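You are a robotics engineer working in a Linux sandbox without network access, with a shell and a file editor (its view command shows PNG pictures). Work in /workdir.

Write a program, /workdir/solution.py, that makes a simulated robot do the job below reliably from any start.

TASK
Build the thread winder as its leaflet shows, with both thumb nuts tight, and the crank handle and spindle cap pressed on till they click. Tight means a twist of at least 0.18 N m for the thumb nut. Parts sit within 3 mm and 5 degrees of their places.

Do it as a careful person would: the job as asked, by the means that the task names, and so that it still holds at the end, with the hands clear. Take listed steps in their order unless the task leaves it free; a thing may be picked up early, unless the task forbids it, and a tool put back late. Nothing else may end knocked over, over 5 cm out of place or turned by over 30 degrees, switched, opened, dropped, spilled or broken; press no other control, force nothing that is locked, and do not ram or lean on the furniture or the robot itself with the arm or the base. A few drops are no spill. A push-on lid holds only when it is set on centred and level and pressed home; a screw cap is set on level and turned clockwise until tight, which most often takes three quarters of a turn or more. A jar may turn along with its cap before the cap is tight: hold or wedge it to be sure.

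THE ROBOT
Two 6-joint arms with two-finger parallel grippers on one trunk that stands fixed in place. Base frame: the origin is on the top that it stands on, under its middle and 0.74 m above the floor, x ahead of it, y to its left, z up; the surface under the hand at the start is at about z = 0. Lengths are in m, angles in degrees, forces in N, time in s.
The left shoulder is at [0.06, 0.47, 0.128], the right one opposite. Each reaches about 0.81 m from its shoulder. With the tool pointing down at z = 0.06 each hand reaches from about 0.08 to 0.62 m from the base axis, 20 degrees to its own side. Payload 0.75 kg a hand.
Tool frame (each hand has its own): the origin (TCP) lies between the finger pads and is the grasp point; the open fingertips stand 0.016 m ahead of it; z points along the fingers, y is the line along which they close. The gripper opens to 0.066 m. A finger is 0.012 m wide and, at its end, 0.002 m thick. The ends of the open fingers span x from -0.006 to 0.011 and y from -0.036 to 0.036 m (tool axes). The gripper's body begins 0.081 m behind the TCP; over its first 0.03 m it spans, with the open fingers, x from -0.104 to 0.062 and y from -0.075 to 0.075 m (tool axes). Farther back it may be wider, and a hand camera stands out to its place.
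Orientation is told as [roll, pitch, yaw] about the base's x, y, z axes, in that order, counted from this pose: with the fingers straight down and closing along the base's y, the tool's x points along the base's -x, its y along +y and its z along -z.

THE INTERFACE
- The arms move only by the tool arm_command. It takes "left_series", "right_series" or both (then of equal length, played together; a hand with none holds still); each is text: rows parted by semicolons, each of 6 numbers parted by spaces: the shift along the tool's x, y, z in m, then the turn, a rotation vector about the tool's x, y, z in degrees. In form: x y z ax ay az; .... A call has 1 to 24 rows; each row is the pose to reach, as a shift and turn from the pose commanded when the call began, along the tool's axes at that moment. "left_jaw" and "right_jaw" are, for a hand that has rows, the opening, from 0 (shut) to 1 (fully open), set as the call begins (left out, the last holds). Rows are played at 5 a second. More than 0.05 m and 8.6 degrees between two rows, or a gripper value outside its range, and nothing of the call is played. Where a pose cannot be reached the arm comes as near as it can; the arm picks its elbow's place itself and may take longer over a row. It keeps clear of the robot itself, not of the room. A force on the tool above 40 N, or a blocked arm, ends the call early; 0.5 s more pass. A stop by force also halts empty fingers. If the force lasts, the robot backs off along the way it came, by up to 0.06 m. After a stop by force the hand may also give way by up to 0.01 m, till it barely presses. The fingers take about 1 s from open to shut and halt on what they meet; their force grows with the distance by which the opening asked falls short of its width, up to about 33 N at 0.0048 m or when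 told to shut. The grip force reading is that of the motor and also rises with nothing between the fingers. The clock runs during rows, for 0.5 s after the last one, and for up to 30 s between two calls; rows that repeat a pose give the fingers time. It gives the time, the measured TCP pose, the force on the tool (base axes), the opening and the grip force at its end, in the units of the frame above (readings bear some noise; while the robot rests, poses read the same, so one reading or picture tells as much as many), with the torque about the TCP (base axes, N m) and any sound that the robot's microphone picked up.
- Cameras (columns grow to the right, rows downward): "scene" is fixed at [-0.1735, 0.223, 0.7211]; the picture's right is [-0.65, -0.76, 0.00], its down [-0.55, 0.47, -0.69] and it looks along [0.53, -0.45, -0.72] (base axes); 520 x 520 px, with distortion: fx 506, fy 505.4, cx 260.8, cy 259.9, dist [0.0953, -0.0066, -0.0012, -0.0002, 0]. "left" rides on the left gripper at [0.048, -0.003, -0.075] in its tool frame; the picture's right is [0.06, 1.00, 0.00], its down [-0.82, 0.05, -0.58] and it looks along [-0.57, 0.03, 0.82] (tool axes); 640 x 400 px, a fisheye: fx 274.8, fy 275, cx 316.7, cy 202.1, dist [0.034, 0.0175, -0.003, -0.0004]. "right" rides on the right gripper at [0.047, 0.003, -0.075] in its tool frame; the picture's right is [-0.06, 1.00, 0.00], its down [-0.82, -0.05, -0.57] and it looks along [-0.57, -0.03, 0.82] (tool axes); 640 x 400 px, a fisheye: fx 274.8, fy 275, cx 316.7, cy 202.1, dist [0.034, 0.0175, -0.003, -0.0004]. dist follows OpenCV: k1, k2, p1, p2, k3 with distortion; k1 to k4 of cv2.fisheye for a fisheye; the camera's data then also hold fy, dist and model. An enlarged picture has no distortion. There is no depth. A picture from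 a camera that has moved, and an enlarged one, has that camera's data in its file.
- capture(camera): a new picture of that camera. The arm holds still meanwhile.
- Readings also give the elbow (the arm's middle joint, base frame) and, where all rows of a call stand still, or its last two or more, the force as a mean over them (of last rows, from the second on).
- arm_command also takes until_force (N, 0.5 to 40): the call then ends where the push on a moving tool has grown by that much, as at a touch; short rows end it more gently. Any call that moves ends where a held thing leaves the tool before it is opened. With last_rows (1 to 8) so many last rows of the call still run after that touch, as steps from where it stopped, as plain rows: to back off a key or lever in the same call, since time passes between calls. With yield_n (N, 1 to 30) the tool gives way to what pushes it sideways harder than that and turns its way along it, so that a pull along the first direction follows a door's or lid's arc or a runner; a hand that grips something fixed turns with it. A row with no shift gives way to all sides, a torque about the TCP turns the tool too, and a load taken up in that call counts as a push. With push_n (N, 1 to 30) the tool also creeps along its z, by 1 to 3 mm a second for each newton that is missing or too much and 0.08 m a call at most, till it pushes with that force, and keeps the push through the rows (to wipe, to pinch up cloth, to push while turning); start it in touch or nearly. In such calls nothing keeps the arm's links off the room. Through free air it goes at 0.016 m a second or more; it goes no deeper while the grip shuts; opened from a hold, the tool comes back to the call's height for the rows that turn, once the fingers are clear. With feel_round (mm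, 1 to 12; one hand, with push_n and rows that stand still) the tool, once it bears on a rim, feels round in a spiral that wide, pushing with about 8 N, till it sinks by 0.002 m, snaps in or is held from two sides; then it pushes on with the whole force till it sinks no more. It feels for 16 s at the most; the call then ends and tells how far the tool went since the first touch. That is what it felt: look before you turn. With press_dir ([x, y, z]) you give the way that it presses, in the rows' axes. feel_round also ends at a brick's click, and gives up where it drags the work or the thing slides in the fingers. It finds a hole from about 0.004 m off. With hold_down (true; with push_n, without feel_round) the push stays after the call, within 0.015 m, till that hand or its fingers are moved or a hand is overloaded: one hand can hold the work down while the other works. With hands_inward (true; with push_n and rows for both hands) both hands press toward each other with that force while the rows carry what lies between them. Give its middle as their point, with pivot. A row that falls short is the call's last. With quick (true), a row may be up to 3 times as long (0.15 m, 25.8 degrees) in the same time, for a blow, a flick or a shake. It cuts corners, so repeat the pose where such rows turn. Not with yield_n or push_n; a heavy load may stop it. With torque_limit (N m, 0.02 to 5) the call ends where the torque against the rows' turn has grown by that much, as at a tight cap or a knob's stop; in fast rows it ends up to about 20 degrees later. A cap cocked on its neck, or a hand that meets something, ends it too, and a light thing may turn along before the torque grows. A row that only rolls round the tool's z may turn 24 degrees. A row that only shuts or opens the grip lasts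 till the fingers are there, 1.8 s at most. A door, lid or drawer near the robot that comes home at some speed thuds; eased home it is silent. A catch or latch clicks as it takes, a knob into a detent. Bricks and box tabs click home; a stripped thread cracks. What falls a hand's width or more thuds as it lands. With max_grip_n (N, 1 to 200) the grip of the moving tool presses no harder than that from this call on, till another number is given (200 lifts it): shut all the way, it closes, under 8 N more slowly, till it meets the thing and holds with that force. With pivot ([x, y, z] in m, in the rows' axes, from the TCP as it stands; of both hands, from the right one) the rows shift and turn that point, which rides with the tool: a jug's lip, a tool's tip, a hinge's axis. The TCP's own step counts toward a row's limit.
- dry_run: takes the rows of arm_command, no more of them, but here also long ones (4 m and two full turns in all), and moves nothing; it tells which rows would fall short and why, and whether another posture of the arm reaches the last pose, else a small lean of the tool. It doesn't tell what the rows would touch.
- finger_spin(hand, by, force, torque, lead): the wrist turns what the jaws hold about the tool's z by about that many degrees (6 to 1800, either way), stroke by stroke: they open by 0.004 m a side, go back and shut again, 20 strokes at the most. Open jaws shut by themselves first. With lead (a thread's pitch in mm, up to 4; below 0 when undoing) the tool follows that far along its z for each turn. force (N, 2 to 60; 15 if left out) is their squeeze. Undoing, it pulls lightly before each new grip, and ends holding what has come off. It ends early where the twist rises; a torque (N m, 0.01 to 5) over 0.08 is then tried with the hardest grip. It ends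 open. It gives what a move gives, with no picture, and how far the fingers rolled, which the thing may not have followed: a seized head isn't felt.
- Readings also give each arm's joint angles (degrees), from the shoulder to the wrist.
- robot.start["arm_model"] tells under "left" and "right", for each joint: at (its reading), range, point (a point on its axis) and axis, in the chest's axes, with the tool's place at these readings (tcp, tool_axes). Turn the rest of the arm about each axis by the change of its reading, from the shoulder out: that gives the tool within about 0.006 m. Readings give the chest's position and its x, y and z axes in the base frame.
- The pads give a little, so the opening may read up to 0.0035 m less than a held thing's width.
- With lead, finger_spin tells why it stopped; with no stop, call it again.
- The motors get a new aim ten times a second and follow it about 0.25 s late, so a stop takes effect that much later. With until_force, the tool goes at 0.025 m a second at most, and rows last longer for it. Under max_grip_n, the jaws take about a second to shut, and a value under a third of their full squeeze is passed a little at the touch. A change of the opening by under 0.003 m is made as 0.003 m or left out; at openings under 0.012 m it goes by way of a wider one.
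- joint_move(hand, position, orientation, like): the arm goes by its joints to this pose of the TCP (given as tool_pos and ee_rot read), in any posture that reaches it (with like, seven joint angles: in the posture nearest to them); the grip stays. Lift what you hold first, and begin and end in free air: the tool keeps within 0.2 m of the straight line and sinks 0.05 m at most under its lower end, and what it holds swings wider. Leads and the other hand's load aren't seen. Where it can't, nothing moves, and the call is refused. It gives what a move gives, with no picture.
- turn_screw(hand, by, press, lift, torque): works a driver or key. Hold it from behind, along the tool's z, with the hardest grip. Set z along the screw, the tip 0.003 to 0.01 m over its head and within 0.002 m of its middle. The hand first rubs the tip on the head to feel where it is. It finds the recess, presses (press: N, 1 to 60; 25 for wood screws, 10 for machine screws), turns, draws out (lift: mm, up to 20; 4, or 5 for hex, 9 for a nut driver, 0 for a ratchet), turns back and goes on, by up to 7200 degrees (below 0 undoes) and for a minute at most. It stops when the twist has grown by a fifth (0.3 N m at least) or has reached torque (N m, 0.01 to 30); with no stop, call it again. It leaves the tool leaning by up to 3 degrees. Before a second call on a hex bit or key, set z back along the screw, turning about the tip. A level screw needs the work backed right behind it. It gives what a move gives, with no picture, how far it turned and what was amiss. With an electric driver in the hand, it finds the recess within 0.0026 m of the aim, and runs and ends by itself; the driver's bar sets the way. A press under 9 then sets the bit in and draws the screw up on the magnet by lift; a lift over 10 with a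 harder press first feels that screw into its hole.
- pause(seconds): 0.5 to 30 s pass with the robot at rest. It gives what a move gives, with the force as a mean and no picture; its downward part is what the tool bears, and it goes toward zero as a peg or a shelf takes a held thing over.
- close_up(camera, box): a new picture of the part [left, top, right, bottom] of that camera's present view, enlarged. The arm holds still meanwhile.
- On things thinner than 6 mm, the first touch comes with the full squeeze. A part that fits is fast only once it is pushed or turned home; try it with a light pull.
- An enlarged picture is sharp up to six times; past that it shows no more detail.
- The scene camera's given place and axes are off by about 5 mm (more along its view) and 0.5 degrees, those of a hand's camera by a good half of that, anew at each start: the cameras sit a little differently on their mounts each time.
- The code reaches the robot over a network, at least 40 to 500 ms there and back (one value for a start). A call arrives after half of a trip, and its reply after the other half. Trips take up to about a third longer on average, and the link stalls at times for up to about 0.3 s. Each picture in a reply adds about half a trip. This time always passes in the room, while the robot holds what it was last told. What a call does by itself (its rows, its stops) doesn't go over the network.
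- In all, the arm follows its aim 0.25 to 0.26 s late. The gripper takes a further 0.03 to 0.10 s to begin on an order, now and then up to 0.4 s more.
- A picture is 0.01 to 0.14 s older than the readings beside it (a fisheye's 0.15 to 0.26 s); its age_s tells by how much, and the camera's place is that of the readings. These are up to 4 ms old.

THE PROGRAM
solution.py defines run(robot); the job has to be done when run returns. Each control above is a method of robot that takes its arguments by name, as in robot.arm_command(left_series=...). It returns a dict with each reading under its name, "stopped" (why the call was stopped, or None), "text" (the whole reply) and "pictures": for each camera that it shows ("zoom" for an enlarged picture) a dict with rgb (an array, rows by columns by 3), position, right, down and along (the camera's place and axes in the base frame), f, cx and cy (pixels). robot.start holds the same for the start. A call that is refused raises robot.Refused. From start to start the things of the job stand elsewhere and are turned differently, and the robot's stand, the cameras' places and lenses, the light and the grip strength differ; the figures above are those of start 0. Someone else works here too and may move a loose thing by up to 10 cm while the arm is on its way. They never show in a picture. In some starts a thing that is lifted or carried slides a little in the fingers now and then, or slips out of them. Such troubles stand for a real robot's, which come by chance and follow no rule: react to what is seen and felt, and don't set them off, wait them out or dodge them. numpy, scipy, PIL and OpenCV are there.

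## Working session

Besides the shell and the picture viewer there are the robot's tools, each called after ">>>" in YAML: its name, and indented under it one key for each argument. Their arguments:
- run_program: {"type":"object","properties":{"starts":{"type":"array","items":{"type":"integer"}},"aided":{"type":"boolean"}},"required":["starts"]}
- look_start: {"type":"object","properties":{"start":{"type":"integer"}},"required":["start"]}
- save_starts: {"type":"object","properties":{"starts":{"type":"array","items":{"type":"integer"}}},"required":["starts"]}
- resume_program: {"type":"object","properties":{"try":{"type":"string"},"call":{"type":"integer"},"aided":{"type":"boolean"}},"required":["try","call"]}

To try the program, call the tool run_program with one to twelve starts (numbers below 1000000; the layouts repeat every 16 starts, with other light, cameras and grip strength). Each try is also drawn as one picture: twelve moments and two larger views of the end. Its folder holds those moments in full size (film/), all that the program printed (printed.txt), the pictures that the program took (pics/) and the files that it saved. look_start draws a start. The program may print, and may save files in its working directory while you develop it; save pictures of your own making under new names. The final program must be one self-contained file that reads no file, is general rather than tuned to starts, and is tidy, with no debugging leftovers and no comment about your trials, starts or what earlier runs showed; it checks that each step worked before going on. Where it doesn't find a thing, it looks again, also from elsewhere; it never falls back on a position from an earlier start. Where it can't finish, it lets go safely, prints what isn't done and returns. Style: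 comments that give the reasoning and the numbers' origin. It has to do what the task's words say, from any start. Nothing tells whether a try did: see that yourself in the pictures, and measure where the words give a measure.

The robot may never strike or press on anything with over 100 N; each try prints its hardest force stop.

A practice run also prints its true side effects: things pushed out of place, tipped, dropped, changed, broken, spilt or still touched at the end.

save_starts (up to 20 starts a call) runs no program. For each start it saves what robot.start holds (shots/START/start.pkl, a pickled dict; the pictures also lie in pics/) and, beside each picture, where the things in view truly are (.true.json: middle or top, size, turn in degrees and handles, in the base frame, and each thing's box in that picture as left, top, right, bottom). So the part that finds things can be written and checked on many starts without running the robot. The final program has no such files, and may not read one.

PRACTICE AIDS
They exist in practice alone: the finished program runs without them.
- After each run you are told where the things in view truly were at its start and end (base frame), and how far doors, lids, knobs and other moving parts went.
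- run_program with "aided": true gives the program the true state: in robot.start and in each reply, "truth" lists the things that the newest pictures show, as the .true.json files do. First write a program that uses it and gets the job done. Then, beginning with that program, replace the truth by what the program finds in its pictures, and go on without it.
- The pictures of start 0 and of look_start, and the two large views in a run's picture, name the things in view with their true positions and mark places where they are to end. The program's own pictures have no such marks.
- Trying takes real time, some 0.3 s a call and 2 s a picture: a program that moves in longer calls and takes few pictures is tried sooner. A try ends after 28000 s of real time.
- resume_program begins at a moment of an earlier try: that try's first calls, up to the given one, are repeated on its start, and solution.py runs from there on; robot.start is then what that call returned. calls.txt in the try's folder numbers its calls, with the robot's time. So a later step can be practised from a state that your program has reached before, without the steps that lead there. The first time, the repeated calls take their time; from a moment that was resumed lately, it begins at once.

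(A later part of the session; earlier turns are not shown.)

```bash
cd /workdir; ls; wc src/*; cat build.py; cat dev/r1.py
```

```text
build.py
dev
mont.py
pics
runs
shots
show.sh
solution.py
src
start0
  118   502  3473 src/a_geometry.py
  272  2004 14213 src/b_shapes.py
  162  1109  8703 src/c_vision.py
  100   857  5993 src/d_finder.py
   93   555  4510 src/e_arm.py
  172  1040  8955 src/f_hand.py
  120   905  6295 src/g_plan.py
  489  3179 26458 src/h_build.py
   19    61   690 src/i_run.py
 1545 10212 79290 total
"""python3 build.py [dev FILE]: joins src/ into solution.py; without 'dev' the lines marked '# dev' are left out."""
import glob,sys
dev=len(sys.argv)>1
text=''.join(open(f).read() for f in sorted(glob.glob('/workdir/src/[a-z]_*.py')))
if dev: text=open('/workdir/dev/devtools.py').read()+text+open('/workdir/dev/common.py').read()+(open(sys.argv[2]).read() if len(sys.argv)>2 else '')
else: text=''.join(l for l in text.splitlines(True) if not l.rstrip().endswith('# dev')).rstrip()+'\n'
open('/workdir/solution.py','w').write(text);compile(text,'solution.py','exec')
def run(robot): dev_run(robot)
```

```bash
cd /workdir; cat src/a_geometry.py src/b_shapes.py src/c_vision.py
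```

```text
"""Builds the thread winder in the order of its leaflet.

The arm's readings are off by degrees, while the bores leave some tenths of a millimetre, so
everything is measured with the hand's camera: edge models of the base and of the parts are fitted
to its pictures. Views of the base calibrate the joints, each part is measured again in the fingers,
and only the last centimetres are driven by the readings.

Lengths are in mm and angles in radians, unless said otherwise; a pose is a 4 x 4 matrix. A part's
origin is the middle of its underside. Sizes were measured in enlarged pictures of the parts.
"""
import cv2
import numpy as np
from numpy.linalg import inv
from scipy.spatial import ConvexHull
from scipy.spatial.transform import Rotation

DEG = np.pi / 180
UP = np.array([0.0, 0.0, 1.0])
DOWN = np.diag([-1.0, 1.0, -1.0])  # the tool's axes at zero roll, pitch and yaw


class Trouble(Exception):
    """A step that could not be done or confirmed."""


# ---------------------------------------------------------------- geometry

def frame(axes=np.eye(3), at=(0, 0, 0)):
    pose = np.eye(4)
    pose[:3, :3], pose[:3, 3] = axes, at
    return pose


def rot(vector):
    return cv2.Rodrigues(np.asarray(vector, float))[0]


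def rotvec(axes):
    return Rotation.from_matrix(axes).as_rotvec()


def twist(vector):
    return frame(rot(vector[3:]), vector[:3])


def untwist(pose):
    return np.r_[pose[:3, 3], rotvec(pose[:3, :3])]


def flat(x=0.0, y=0.0, z=0.0, yaw=0.0):
    return frame(rot([0, 0, yaw]), (x, y, z))


def apply(pose, points):
    return np.asarray(points, float) @ pose[:3, :3].T + pose[:3, 3]


def unit(vectors):
    return vectors / np.maximum(np.linalg.norm(vectors, axis=-1, keepdims=True), 1e-12)


def norm(vector):
    return float(np.linalg.norm(vector))


def yaw_of(pose):
    return np.arctan2(pose[1, 0] - pose[0, 1], pose[0, 0] + pose[1, 1])


def tilt_of(pose):
    return np.arccos(np.clip(pose[2, 2], -1, 1))


def wrap(angle, period=2 * np.pi):
    return (angle + period / 2) % period - period / 2


def nearest_rotation(matrix):
    u, _, vt = np.linalg.svd(matrix)
    return u @ vt


def ring(count, radius=1.0, z=0.0):
    angles = np.arange(count) * 2 * np.pi / count
    return np.c_[radius * np.cos(angles), radius * np.sin(angles), np.full(count, float(z))]


def corners(xs, ys, zs):
    return [(x, y, z) for x in xs for y in ys for z in zs]


def hull(points):
    """A convex solid, as rows (normal, offset) of its bounding planes."""
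    planes = ConvexHull(np.asarray(points, float)).equations
    return planes[np.unique(planes.round(6), axis=0, return_index=True)[1]]


def drum(x, y, radius, z0, z1):
    """A standing cylinder as a twelve-sided solid of about the same section."""
    sides = ring(12)
    return np.r_[np.c_[sides, -sides @ [x, y, 0] - 0.985 * radius], [[0, 0, 1, -z1], [0, 0, -1, z0]]]


def moved(solid, pose):
    normals = solid[:, :3] @ pose[:3, :3].T
    return np.c_[normals, solid[:, 3] - normals @ pose[:3, 3]]


def hidden(points, eye, solid, margin):
    """Whether the sight lines from the points to the eye cross the solid, grown by the margin."""
    a = points @ solid[:, :3].T + solid[:, 3] - margin
    b = solid[:, :3] @ eye + solid[:, 3] - margin
    cross = a / np.where(a == b, 1e-9, a - b)
    enter = np.where((a > 0) & (b <= 0), cross, 0).max(1)
    leave = np.where((a <= 0) & (b > 0), cross, 1).min(1)
    return ~((a > 0) & (b > 0)).any(1) & (enter < leave)


# ---------------------------------------------------------------- shapes

class Shape:
    """The edges that a thing shows, the solids that hide what is behind it, and its bulk.

    Edges are sharp creases, the outlines of turned walls and the outlines of rounded ribs. The bulk
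    is a cloud of points with a radius each, which the gripper has to keep clear of.
    """

    def __init__(self):
        self.creases = np.zeros((0, 13))  # point, tangent, the two faces' normals, own solid
        self.ribs = np.zeros((0, 11))  # point on the axis, tangent, outward, radius, own solid
        self.walls = []  # x, y, lower radius and height, upper radius and height, own solid
        self.solids = []
        self.bulk = np.zeros((0, 4))

    def crease(self, points, tangents, face_a, face_b):
        columns = [np.broadcast_to(c, points.shape) for c in (points, tangents, face_a, face_b)]
        self.creases = np.r_[self.creases, np.c_[(*columns, np.full(len(points), len(self.solids)))]]
        return self

    def line(self, a, b, face_a, face_b, count):
        a, b = np.array(a, float), np.array(b, float)
        return self.crease(np.linspace(a, b, 2 * count + 1)[1::2], unit(b - a), face_a, face_b)

    def rib(self, a, b, radius, outward, count):
        a, b = np.array(a, float), np.array(b, float)
        rest = np.r_[unit(b - a), unit(np.array(outward, float)), radius, len(self.solids)]
        self.ribs = np.r_[self.ribs, np.c_[np.linspace(a, b, 2 * count + 1)[1::2], np.tile(rest, (count, 1))]]
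        return self

    def circle(self, radius, z, x=0.0, y=0.0, faces=((0, 1), (0, 1))):
        out = ring(24 if radius < 6.5 else 40)
        return self.crease(out * radius + (x, y, z), np.cross(UP, out), *[out * r + UP * h for r, h in faces])

    def lathe(self, profile, x=0.0, y=0.0, smooth=()):
        """A turned piece; its profile (radius, height) runs from the foot up and in over the top."""
        profile = np.array(profile, float)
        steps = unit(np.diff(profile, axis=0))
        faces = np.r_[[[0, -1]], np.c_[steps[:, 1], -steps[:, 0]], [[0, 1]]]
        for i, (radius, z) in enumerate(profile):
            if i not in smooth:
                self.circle(radius, z, x, y, faces[i:i + 2])
        for a, b in zip(profile[:-1], profile[1:]):
            if b[1] - a[1] > 1.9:
                self.walls.append((x, y, *a, *b, len(self.solids)))
        return self.round_solid(profile[:, 0].max(), profile[0, 1], profile[-1, 1], x, y)

    def round_solid(self, radius, z0, z1, x=0.0, y=0.0):
        self.solids.append(drum(x, y, radius, z0, z1))
        for z in np.linspace(z1, z0, int((z1 - z0) / 7) + 2):
            if radius < 4.5:
                points = np.array([[x, y, z, radius]])
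            else:
                count = int(radius * 0.9) + 6
                points = np.c_[ring(count, radius, z) + (x, y, 0), np.zeros(count)]
            self.bulk = np.r_[self.bulk, points]
        return self

    def box_solid(self, xs, ys, zs):
        self.solids.append(hull(corners(xs, ys, zs)))
        top = np.array(corners(*[np.linspace(a, b, int((b - a) / 7) + 2) for a, b in (xs, ys)], zs[1:]))
        self.bulk = np.r_[self.bulk, np.c_[top, np.zeros(len(top))]]
        return self

    def rounded_box(self, xs, ys, zs, radius, pitch):
        (x0, x1), (y0, y1), (z0, z1) = [(a + radius, b - radius) for a, b in (xs, ys, zs)]
        for z, up in ((z0, -1), (z1, 1)):
            for side, x, y in ((-1, x0, y0), (1, x1, y1)):
                self.rib((x0, y, z), (x1, y, z), radius, (0, side, up), int((x1 - x0) / pitch))
                self.rib((x, y0, z), (x, y1, z), radius, (side, 0, up), int((y1 - y0) / pitch))
        return self.box_solid(*[(a + radius / 2, b - radius / 2) for a, b in (xs, ys, zs)])

    def bore(self, radius, z):
        """The mouth of a bore, with its 1 mm chamfer."""
        return self.circle(radius + 1, z).circle(radius, z - 1)

    def teeth(self, count):
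        """The top outline of a 12 mm thick gear of module 3, with a tooth on the x axis."""
        pitch = 1.5 * count
        flank = np.array([(pitch - 3.75, 2.05, 12), (pitch, 1.73, 12), (pitch + 2.4, 0.62, 12)])
        tooth = np.r_[flank * (1, -1, 1), flank[::-1]]
        outline = np.concatenate([apply(flat(yaw=k * 2 * np.pi / count), tooth) for k in range(count)])
        for a, b in zip(outline, np.roll(outline, -1, 0)):
            self.line(a, b, UP, UP, 2 if norm(b - a) > 2.5 else 1)
        self.round_solid(pitch + 2.4, 0, 11.9)
        self.solids[-1] = drum(0, 0, pitch, 0, 11.9)
        return self

    def edges(self, eye, others=()):
        """Points and tangents of the edges seen from the eye, past the other solids."""
        c, r = self.creases, self.ribs
        sight = unit(eye - c[:, :3])
        facing = np.maximum((sight * c[:, 6:9]).sum(1), (sight * c[:, 9:12]).sum(1)) > 0.03
        found = [c[facing][:, [0, 1, 2, 3, 4, 5, 12]]]
        aside = unit(np.cross(r[:, 3:6], eye - r[:, :3]))
        lean = (aside * r[:, 6:9]).sum(1)
        rims = r[:, :3] + aside * (np.sign(lean) * r[:, 9])[:, None]
        found.append(np.c_[rims, r[:, 3:6], r[:, 10]][abs(lean) > 0.7071])
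        for x, y, r0, z0, r1, z1, own in self.walls:
            dx, dy = eye[0] - x, eye[1] - y
            cosine = (r0 + (r1 - r0) / (z1 - z0) * (eye[2] - z0)) / max(np.hypot(dx, dy), 1e-6)
            count = int(np.clip((z1 - z0) / 1.5, 3, 16))
            for side in (-1, 1) if abs(cosine) < 0.9 else ():
                angle = np.arctan2(dy, dx) + side * np.arccos(cosine)
                a, b = [np.array([x + k * np.cos(angle), y + k * np.sin(angle), z]) for k, z in ((r0, z0), (r1, z1))]
                rest = np.tile(np.r_[unit(b - a), own], (count, 1))
                found.append(np.c_[np.linspace(a, b, 2 * count + 1)[1::2], rest])
        found = np.concatenate(found)
        for k, solid in enumerate(self.solids):
            found = found[(found[:, 6] == k) | ~hidden(found[:, :3], eye, solid, -0.1)]
        for solid in others:
            found = found[~hidden(found[:, :3], eye, solid, 0.8)]
        return found[:, :3], found[:, 3:6]


# The base's pins by the part that each takes: x, y, radius and height of the tip. Its plate's top is at 16.
PINS = {"stud A": (-137.1, 0.35, 2.94, 52.25), "stud B": (58.0, 0.35, 2.94, 52.25),
        "red gear": (-82.8, 0.35, 4.0, 32.0), "white gear": (-22.27, 0.35, 4.0, 32.0),
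        "green gear": (20.18, 0.35, 4.0, 32.0), "thread guide": (90.65, -41.72, 3.0, 30.1),
        "tension disc": (132.85, -35.68, 3.0, 42.05), "spool": (125.2, 30.9, 4.03, 65.5)}


def base_shape():
    shape = Shape().rounded_box((-155, 155), (-59.85, 59.85), (7, 16), 1.5, 4.2)
    for name, (x, y, radius, top) in PINS.items():
        chamfer = 1.0
        if name.endswith("gear"):
            shape.lathe([(8.8, 16), (8.8, 17.8)], x, y)
            chamfer = 1.18
        shape.lathe([(radius, 16), (radius, top - chamfer), (radius - chamfer, top)], x, y, smooth=[0])
    return shape


def bridge_shape():
    shape = Shape()
    for z, up in ((0, -UP), (7.8, UP)):
        for side in (-1, 1):
            shape.line((-109.5, 21 * side, z), (109.5, 21 * side, z), up, (0, side, 0), 60)
            shape.line((109.5 * side, -21, z), (109.5 * side, 21, z), up, (side, 0, 0), 16)
    for x, radius in ((-97.55, 3.55), (-43.25, 10.1), (59.75, 11.1), (97.55, 3.55)):
        shape.circle(radius, 7.8, x)
    return shape.box_solid((-109.5, 109.5), (-21, 21), (0, 7.8))


def nut_shape():
    """A twelve-sided wheel, 26 across its flats, on a boss."""
    shape = Shape().lathe([(7.1, 0), (7.1, 4)], smooth=[1]).circle(3.2, 13)
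    for k in range(12):
        turn, half = rot([0, 0, k * np.pi / 6]), np.tan(np.pi / 12)
        for r, z, a, b in ((13, 4.6, (0.7, 0, -0.7), (1, 0, 0)), (13, 12.4, (1, 0, 0), (0.7, 0, 0.7)),
                           (12.4, 13, (0.7, 0, 0.7), UP)):
            shape.line(turn @ (r, -r * half, z), turn @ (r, r * half, z), turn @ a, turn @ b, 4)
    return shape.round_solid(13.2, 4, 13)


def guide_shape():
    """A brass foot with a wire, and on that an eye which faces along x."""
    shape = Shape().lathe([(8.9, 0), (8.9, 15.5), (8.9, 20.5), (5.95, 23.5)])
    shape.lathe([(1.95, 23.5), (1.95, 52.5)], smooth=[0, 1])
    middle = np.array([0, 0, 61.4])
    eye = [middle + 6.85 * np.array([0, np.sin(a), -np.cos(a)]) for a in np.linspace(0.3, 2 * np.pi - 0.3, 25)]
    for a, b in zip(eye[:-1], eye[1:]):
        for outward in (a + b - 2 * middle, 2 * middle - a - b, (1, 0, 0), (-1, 0, 0)):
            shape.rib(a, b, 1.9, outward, 1)
    shape.bulk = np.r_[shape.bulk, np.c_[eye, np.full(25, 2)]]
    return shape


def crank_shape():
    """The origin is under the hub; the arm and the knob lie toward -x."""
    shape = Shape().lathe([(12, 0), (12, 10.3), (12, 14.1), (10.8, 15.3)])
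    shape.lathe([(6, 9), (9, 13.8), (9, 33.5), (6, 37.7)], -40.2, smooth=[2])
    return shape.rounded_box((-46.2, -8), (-7, 7), (0, 8.9), 1.7, 2.0)


def tube_shape(radius, height, bore):
    profile = [(radius - 0.6, 0), (radius, 0.6), (radius, height - 0.6), (radius - 0.6, height)]
    return Shape().bore(bore, height).lathe(profile, smooth=[0])


def finger_shape(gap):
    """The fingers in the tool's frame: wedges whose tips lie off its axis, toward the camera."""
    shape = Shape()
    for side in (-1, 1):
        def corner(back, near, outer):
            return (10.5 + 0.196 * back if near else 0.5 - 0.363 * back,
                    side * (gap / 2 + (1.64 + 0.452 * back if outer else 0.102 * back)), 16 - back)
        inward = (0, -side, 0)
        shape.line(corner(0, 0, 0), corner(0, 1, 0), inward, UP, 14)
        shape.line(corner(0, 1, 0), corner(0, 1, 1), (1, 0, 0), UP, 3)
        shape.line(corner(1, 0, 0), corner(40, 0, 0), inward, (-1, 0, 0), 25)
        shape.line(corner(1, 1, 1), corner(35, 1, 1), (1, 0, 0.3), (0, side, 0), 25)
        shape.line(corner(1, 1, 0), corner(40, 1, 0), (1, 0, 0.3), inward, 12)
        shape.solids.append(hull([corner(b, n, o) for b in (0, 62) for n in (0, 1) for o in (0, 1)]))
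        shape.solids.append(hull(corners((-25, 31), (side * (gap / 2 + 6), side * (gap / 2 + 32)), (-44, -81))))
    return shape


def leaflet_shape():
    """An A3 card that stands on its long edge and leans back, toward +x, at 64 degrees."""
    shape, slope = Shape(), np.array([np.cos(64 * DEG), 0, np.sin(64 * DEG)])
    face, left = np.cross(slope, (0, 1, 0)), np.array([0, 210, 0])
    shape.line(-left, left, face, face, 60)
    for corner in (left, -left):
        shape.line(corner, corner + 90 * slope, face, face, 15)
    sheet = [k * left + s * slope for k in np.linspace(-1, 1, 36) for s in np.arange(0, 298, 11)]
    shape.bulk = np.c_[sheet, np.zeros(len(sheet))]
    shape.solids.append(hull([k * left + p for k in (-1, 1) for p in (0 * slope, 297 * slope, (260, 0, 0))]))
    return shape


class Grip:
    """A way to hold a part: its width there, and how high above its underside the fingertips end.

    across is the turn between the directions, from its y on, along which the fingers may close;
    x is where along the part they do so.
    """

    def __init__(self, width, tips, across=15, x=0.0):
        self.width, self.tips, self.across, self.x = width, tips, across * DEG, x
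        self.opening = min(width + 18, 66)


class Kind:
    """What is known of one kind of thing.

    patch: colour, height, half length and half width of its top face (a disc has no length).
    period: the turn, in degrees, after which it looks the same; 0 if it is round.
    lies: how high above the table it lies while it is loose.
    """

    def __init__(self, name, shape, patch=None, period=0, *grips, count=1, lies=0):
        self.name, self.shape, self.patch, self.period, self.grips = name, shape, patch, period * DEG, grips
        self.count, self.lies, self.height = count, lies, shape.bulk[:, 2].max()


# Large and distinct things come first: once found, they explain what might be taken for a small one.
KINDS = {kind.name: kind for kind in (
    Kind("base", base_shape(), ("blue", 16, 155, 60), 360),
    Kind("leaflet", leaflet_shape(), ("pale", 0, 210, 0), 360),
    Kind("bridge", bridge_shape(), ("pale", 8, 109, 21), 360, Grip(42, 0.5, 180), lies=10),
    Kind("red gear", Shape().teeth(24).lathe([(9.45, 12), (9.45, 39.8), (8.25, 41)])
         .lathe([(6, 41), (6, 50.8), (4.8, 52)]), ("red", 12, 0, 36), 15, Grip(18.9, 22)),
    Kind("white gear", Shape().circle(4.3, 12).teeth(16), ("pale", 12, 0, 24), 22.5, Grip(52.8, 3, 22.5)),
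    Kind("green gear", Shape().teeth(12).lathe([(10.45, 12), (10.45, 26)])
         .lathe([(6, 26), (6, 97.8), (4.8, 99)]), ("green", 12, 0, 18), 30, Grip(12, 33)),
    Kind("spool", Shape().lathe([(17, 4), (18.6, 6), (18.6, 87.8)], smooth=[0]).bore(4.35, 92)
         .lathe([(12.7, 87.8), (12.7, 92)]), ("yellow", 92, 0, 12.7), 0, Grip(37.2, 55)),
    Kind("core", tube_shape(13.4, 62, 6.3), ("yellow", 62, 0, 13.4), 0, Grip(26.8, 32)),
    Kind("crank", crank_shape(), ("black", 15, 0, 12), 360, Grip(24, 3, 180), Grip(18, 18, x=-40.2)),
    Kind("cap", Shape().lathe([(10.95, 0), (10.95, 9), (10.95, 12), (8, 15)]), ("green", 12, 0, 11), 0, Grip(21.9, 3)),
    Kind("thumb nut", nut_shape(), ("yellow", 13, 0, 13), 30, Grip(26, 3, 30), count=2),
    Kind("thread guide", guide_shape(), ("yellow", 20, 0, 9), 180, Grip(17.8, 6)),
    Kind("tension disc", Shape().bore(3.3, 9).lathe([(14.95, 0), (14.95, 8), (4.3, 9)], smooth=[2]),
         ("pale", 8, 0, 15), 0, Grip(29.9, 2), count=2),
    Kind("sleeve", tube_shape(7.95, 17.1, 3.25), ("black", 17, 0, 8), 0, Grip(15.9, 5), count=2),
    Kind("rest", Shape().box_solid((-78, -60), (-32, 32), (-10, 0)).box_solid((60, 78), (-32, 32), (-10, 0)),
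         count=0))}  # the two sticks under the bridge, which stay when that is taken


class Thing:
    def __init__(self, kind, pose, fitted=False):
        self.kind, self.pose, self.fitted = kind, pose, fitted

    def solids(self):
        return [moved(solid, self.pose) for solid in self.kind.shape.solids]

    def bulk(self):
        return np.c_[apply(self.pose, self.kind.shape.bulk[:, :3]), self.kind.shape.bulk[:, 3]]


# ---------------------------------------------------------------- fitting shapes to pictures

class View:
    """A picture (the fisheye's own or an enlarged, undistorted part) and the pose of its camera."""

    def __init__(self, picture):
        self.rgb = picture["rgb"]
        self.fisheye = picture["dist"] if picture.get("model") == "fisheye" else None
        self.focal = np.array([picture["f"], picture.get("fy", picture["f"])])
        # Laid over an enlarged picture, the fisheye's own lies 0.37 pixels up and to the left.
        self.centre = np.array([picture["cx"], picture["cy"]]) - (0 if self.fisheye is None else 0.37)
        self.size = np.array(self.rgb.shape[1::-1])
        axes = nearest_rotation(np.c_[picture["right"], picture["down"], picture["along"]])
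        self.pose = frame(axes, 1000 * np.array(picture["position"]))
        self.fingers, self.cache = [], {}  # the solids of the fingers as they stood

    def pixels(self, points):
        """Where points in the camera's frame show."""
        if self.fisheye is None:
            return points[..., :2] / np.maximum(points[..., 2:], 1) * self.focal + self.centre
        radius = np.hypot(points[..., 0], points[..., 1]) + 1e-9
        angle = np.arctan2(radius, points[..., 2])
        bent = angle * np.polyval([*self.fisheye[::-1], 1], angle * angle)
        return points[..., :2] * (bent / radius)[..., None] * self.focal + self.centre

    def project(self, points):
        return self.pixels(apply(inv(self.pose), points))

    def shows(self, pixels):
        inside = ((pixels > 3) & (pixels < self.size - 4)).all(-1)
        if self.fisheye is not None:  # the picture is black outside the lens's circle
            inside &= np.linalg.norm((pixels - self.centre) / self.focal, axis=-1) < 1.1
        return inside

    def smooth(self, sigma):
        """The square root evens out the contrast of dark and bright edges."""
        if sigma not in self.cache:
            self.cache[sigma] = cv2.GaussianBlur(22 * np.sqrt(self.rgb.astype(np.float32) + 12), (0, 0), sigma)
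        return self.cache[sigma]

    def grain(self, sigma):
        """Direction (as a doubled angle) and presence of edges, spread over sigma pixels."""
        if ("grain", sigma) not in self.cache:
            image = self.smooth(0.8 if sigma < 2 else 1.2)
            gx, gy = cv2.Sobel(image, -1, 1, 0, scale=1 / 8), cv2.Sobel(image, -1, 0, 1, scale=1 / 8)
            xx, yy, xy = [np.einsum("ijk,ijk->ij", a, b) for a, b in ((gx, gx), (gy, gy), (gx, gy))]
            field = np.dstack([xx - yy, 2 * xy, xx + yy]) / (xx + yy + 30)[..., None]
            self.cache["grain", sigma] = cv2.GaussianBlur(field, (0, 0), sigma) * sigma ** 0.7
        return self.cache["grain", sigma]


def sample(image, pixels):
    return cv2.remap(image, pixels.astype(np.float32), None, cv2.INTER_LINEAR, borderMode=cv2.BORDER_REPLICATE)


def outline(view, shape, pose, others):
    """The shape's visible edge points, with their pixels and their normals in the picture."""
    back, seen = inv(pose), inv(view.pose) @ pose
    points, tangents = shape.edges(apply(back, view.pose[:3, 3]), [moved(s, back) for s in (*others, *view.fingers)])
    ahead = apply(seen, points)
    pixels = view.pixels(ahead)
    along = unit(view.pixels(apply(seen, points + 0.1 * tangents)) - pixels)
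    keep = view.shows(pixels) & (ahead[:, 2] > 5)
    return points[keep], pixels[keep], np.c_[along[keep, 1], -along[keep, 0]]


def sensitivity(view, pose, points, normals):
    """How far each edge point moves across its edge for a small twist of the shape."""
    seen = inv(view.pose) @ pose
    pixels = view.pixels(apply(seen, points))
    steps = [0.01 * axis for axis in np.eye(3)] + [1e-4 * np.cross(axis, points) for axis in np.eye(3)]
    shifts = [((view.pixels(apply(seen, points + step)) - pixels) * normals).sum(1) for step in steps]
    return np.transpose(shifts) / np.repeat([0.01, 1e-4], 3)


def nearest_edges(view, pixels, normals, reach):
    """Offset and clearness (0 to 1) of the best edge within reach of each point, along its normal."""
    offsets = np.arange(-reach - 1, reach + 1.01, 0.5)
    probes = pixels[:, None] + offsets[:, None] * normals[:, None]
    along = np.c_[-normals[:, 1], normals[:, 0]][:, None]
    profile = sum(sample(view.smooth(0.7), probes + k * along) for k in (-1.2, 0, 1.2)) / 3
    slope = np.linalg.norm(profile[:, 2:] - profile[:, :-2], axis=-1)
    before, here, after = slope[:, :-2], slope[:, 1:-1], slope[:, 2:]
    clear = np.where((here >= before) & (here > after) & (here > 2), here / (here + 8), 0)
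    best = np.arange(len(pixels)), (clear * np.exp(-2 * (offsets[2:-2] / reach) ** 2)).argmax(1)
    bend = np.minimum(before[best] - 2 * here[best] + after[best], -1e-6)
    return np.where(clear[best] > 0, offsets[2:-2][best[1]] + (before[best] - after[best]) / bend / 4, 0), clear[best]


class Fit:
    """A pose, the share of the expected edges that was found there, and how well they fix it."""

    def __init__(self, pose, share=0.0, information=np.zeros((6, 6)), count=0):
        self.pose, self.share, self.information, self.count = pose, share, information, count


def spread(shift, tilt=0.0, yaw=0.0, height=None):
    """Standard deviations for a pose, from mm and degrees."""
    return np.maximum([shift, shift, shift if height is None else height, tilt * DEG, tilt * DEG, yaw * DEG], 1e-5)


def refine(shape, pose, views, doubt, others=(), prior=None, reaches=(6, 4, 2.5, 2)):
    """Robust least squares of the distances to the nearest edges, with the prior pose as a soft tie."""
    prior = pose if prior is None else prior
    for reach in reaches:
        rows = []
        for view in views:
            points, pixels, normals = outline(view, shape, pose, others)
            if len(points):
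                rows.append(np.c_[sensitivity(view, pose, points, normals),
                                  np.transpose(nearest_edges(view, pixels, normals, reach))])
        if not rows:
            return Fit(pose)
        rows = np.concatenate(rows)
        moves, offsets, clear = rows[:, :6], rows[:, 6], rows[:, 7]
        pull, step = untwist(inv(prior) @ pose) / doubt ** 2, np.zeros(6)
        for _ in range(5):
            weights = clear / (1 + (4 * (offsets - moves @ step) / reach) ** 2) / (reach / 2) ** 2
            information = moves.T @ (moves * weights[:, None])
            step = np.linalg.solve(information + np.diag(doubt ** -2), moves.T @ (weights * offsets) - pull)
        pose = pose @ twist(step)
    return Fit(pose, np.mean((abs(offsets - moves @ step) < 0.8) & (clear > 0.25)), information, len(rows))


def search(shape, pose, views, doubt, others=(), seed=0):
    """A random search, from blurred to sharp, for the pose whose edges lie best on the pictures'."""
    random = np.random.default_rng(seed)
    seen, speed = [], np.full(6, 1e-9)
    for view in views:
        points, _, normals = outline(view, shape, pose, others)
        some = random.permutation(len(points))[:200]
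        if len(some) > 8:
            n = normals[some]
            seen.append((view, points[some], np.c_[n[:, 0] ** 2 - n[:, 1] ** 2, 2 * n.prod(1), np.full(len(n), 0.3)]))
            speed = np.maximum(speed, np.sqrt((sensitivity(view, pose, points[some], n) ** 2).mean(0)))
    if not seen:
        return pose
    trials = np.r_[np.zeros((1, 6)), random.normal(size=(1200, 6)) * doubt]
    for blur in [b for b in (12, 6, 3) if b < norm(speed * doubt) / 3] + [1.5]:
        for narrowing in (0.8, 0.4):
            turns, scores = Rotation.from_rotvec(trials[:, 3:]).as_matrix(), 0
            for view, points, wanted in seen:
                there = inv(view.pose) @ pose
                ahead = points @ (there[:3, :3] @ turns).transpose(0, 2, 1) + apply(there, trials[:, :3])[:, None]
                scores = scores + np.einsum("ijk,jk->i", sample(view.grain(blur), view.pixels(ahead)), wanted)
            best = trials[np.argsort(-scores * np.exp(-0.02 * ((trials / doubt) ** 2).sum(1)))[:30]]
            step = np.minimum(blur * narrowing / speed, 0.4 * doubt)
            trials = np.r_[best, np.repeat(best, 12, 0) + random.normal(size=(360, 6)) * step]
    return pose @ twist(best[0])


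def locate(shape, pose, views, doubt, others=(), enough=0.7, tries=2):
    """The best fit near the pose; further searches only while too few of the edges match."""
    best = Fit(pose)
    for seed in range(tries):
        fit = refine(shape, search(shape, pose, views, doubt, others, seed), views, doubt, others, pose)
        best = max(best, fit, key=lambda f: f.share)
        if best.share >= enough:
            break
    return best
```

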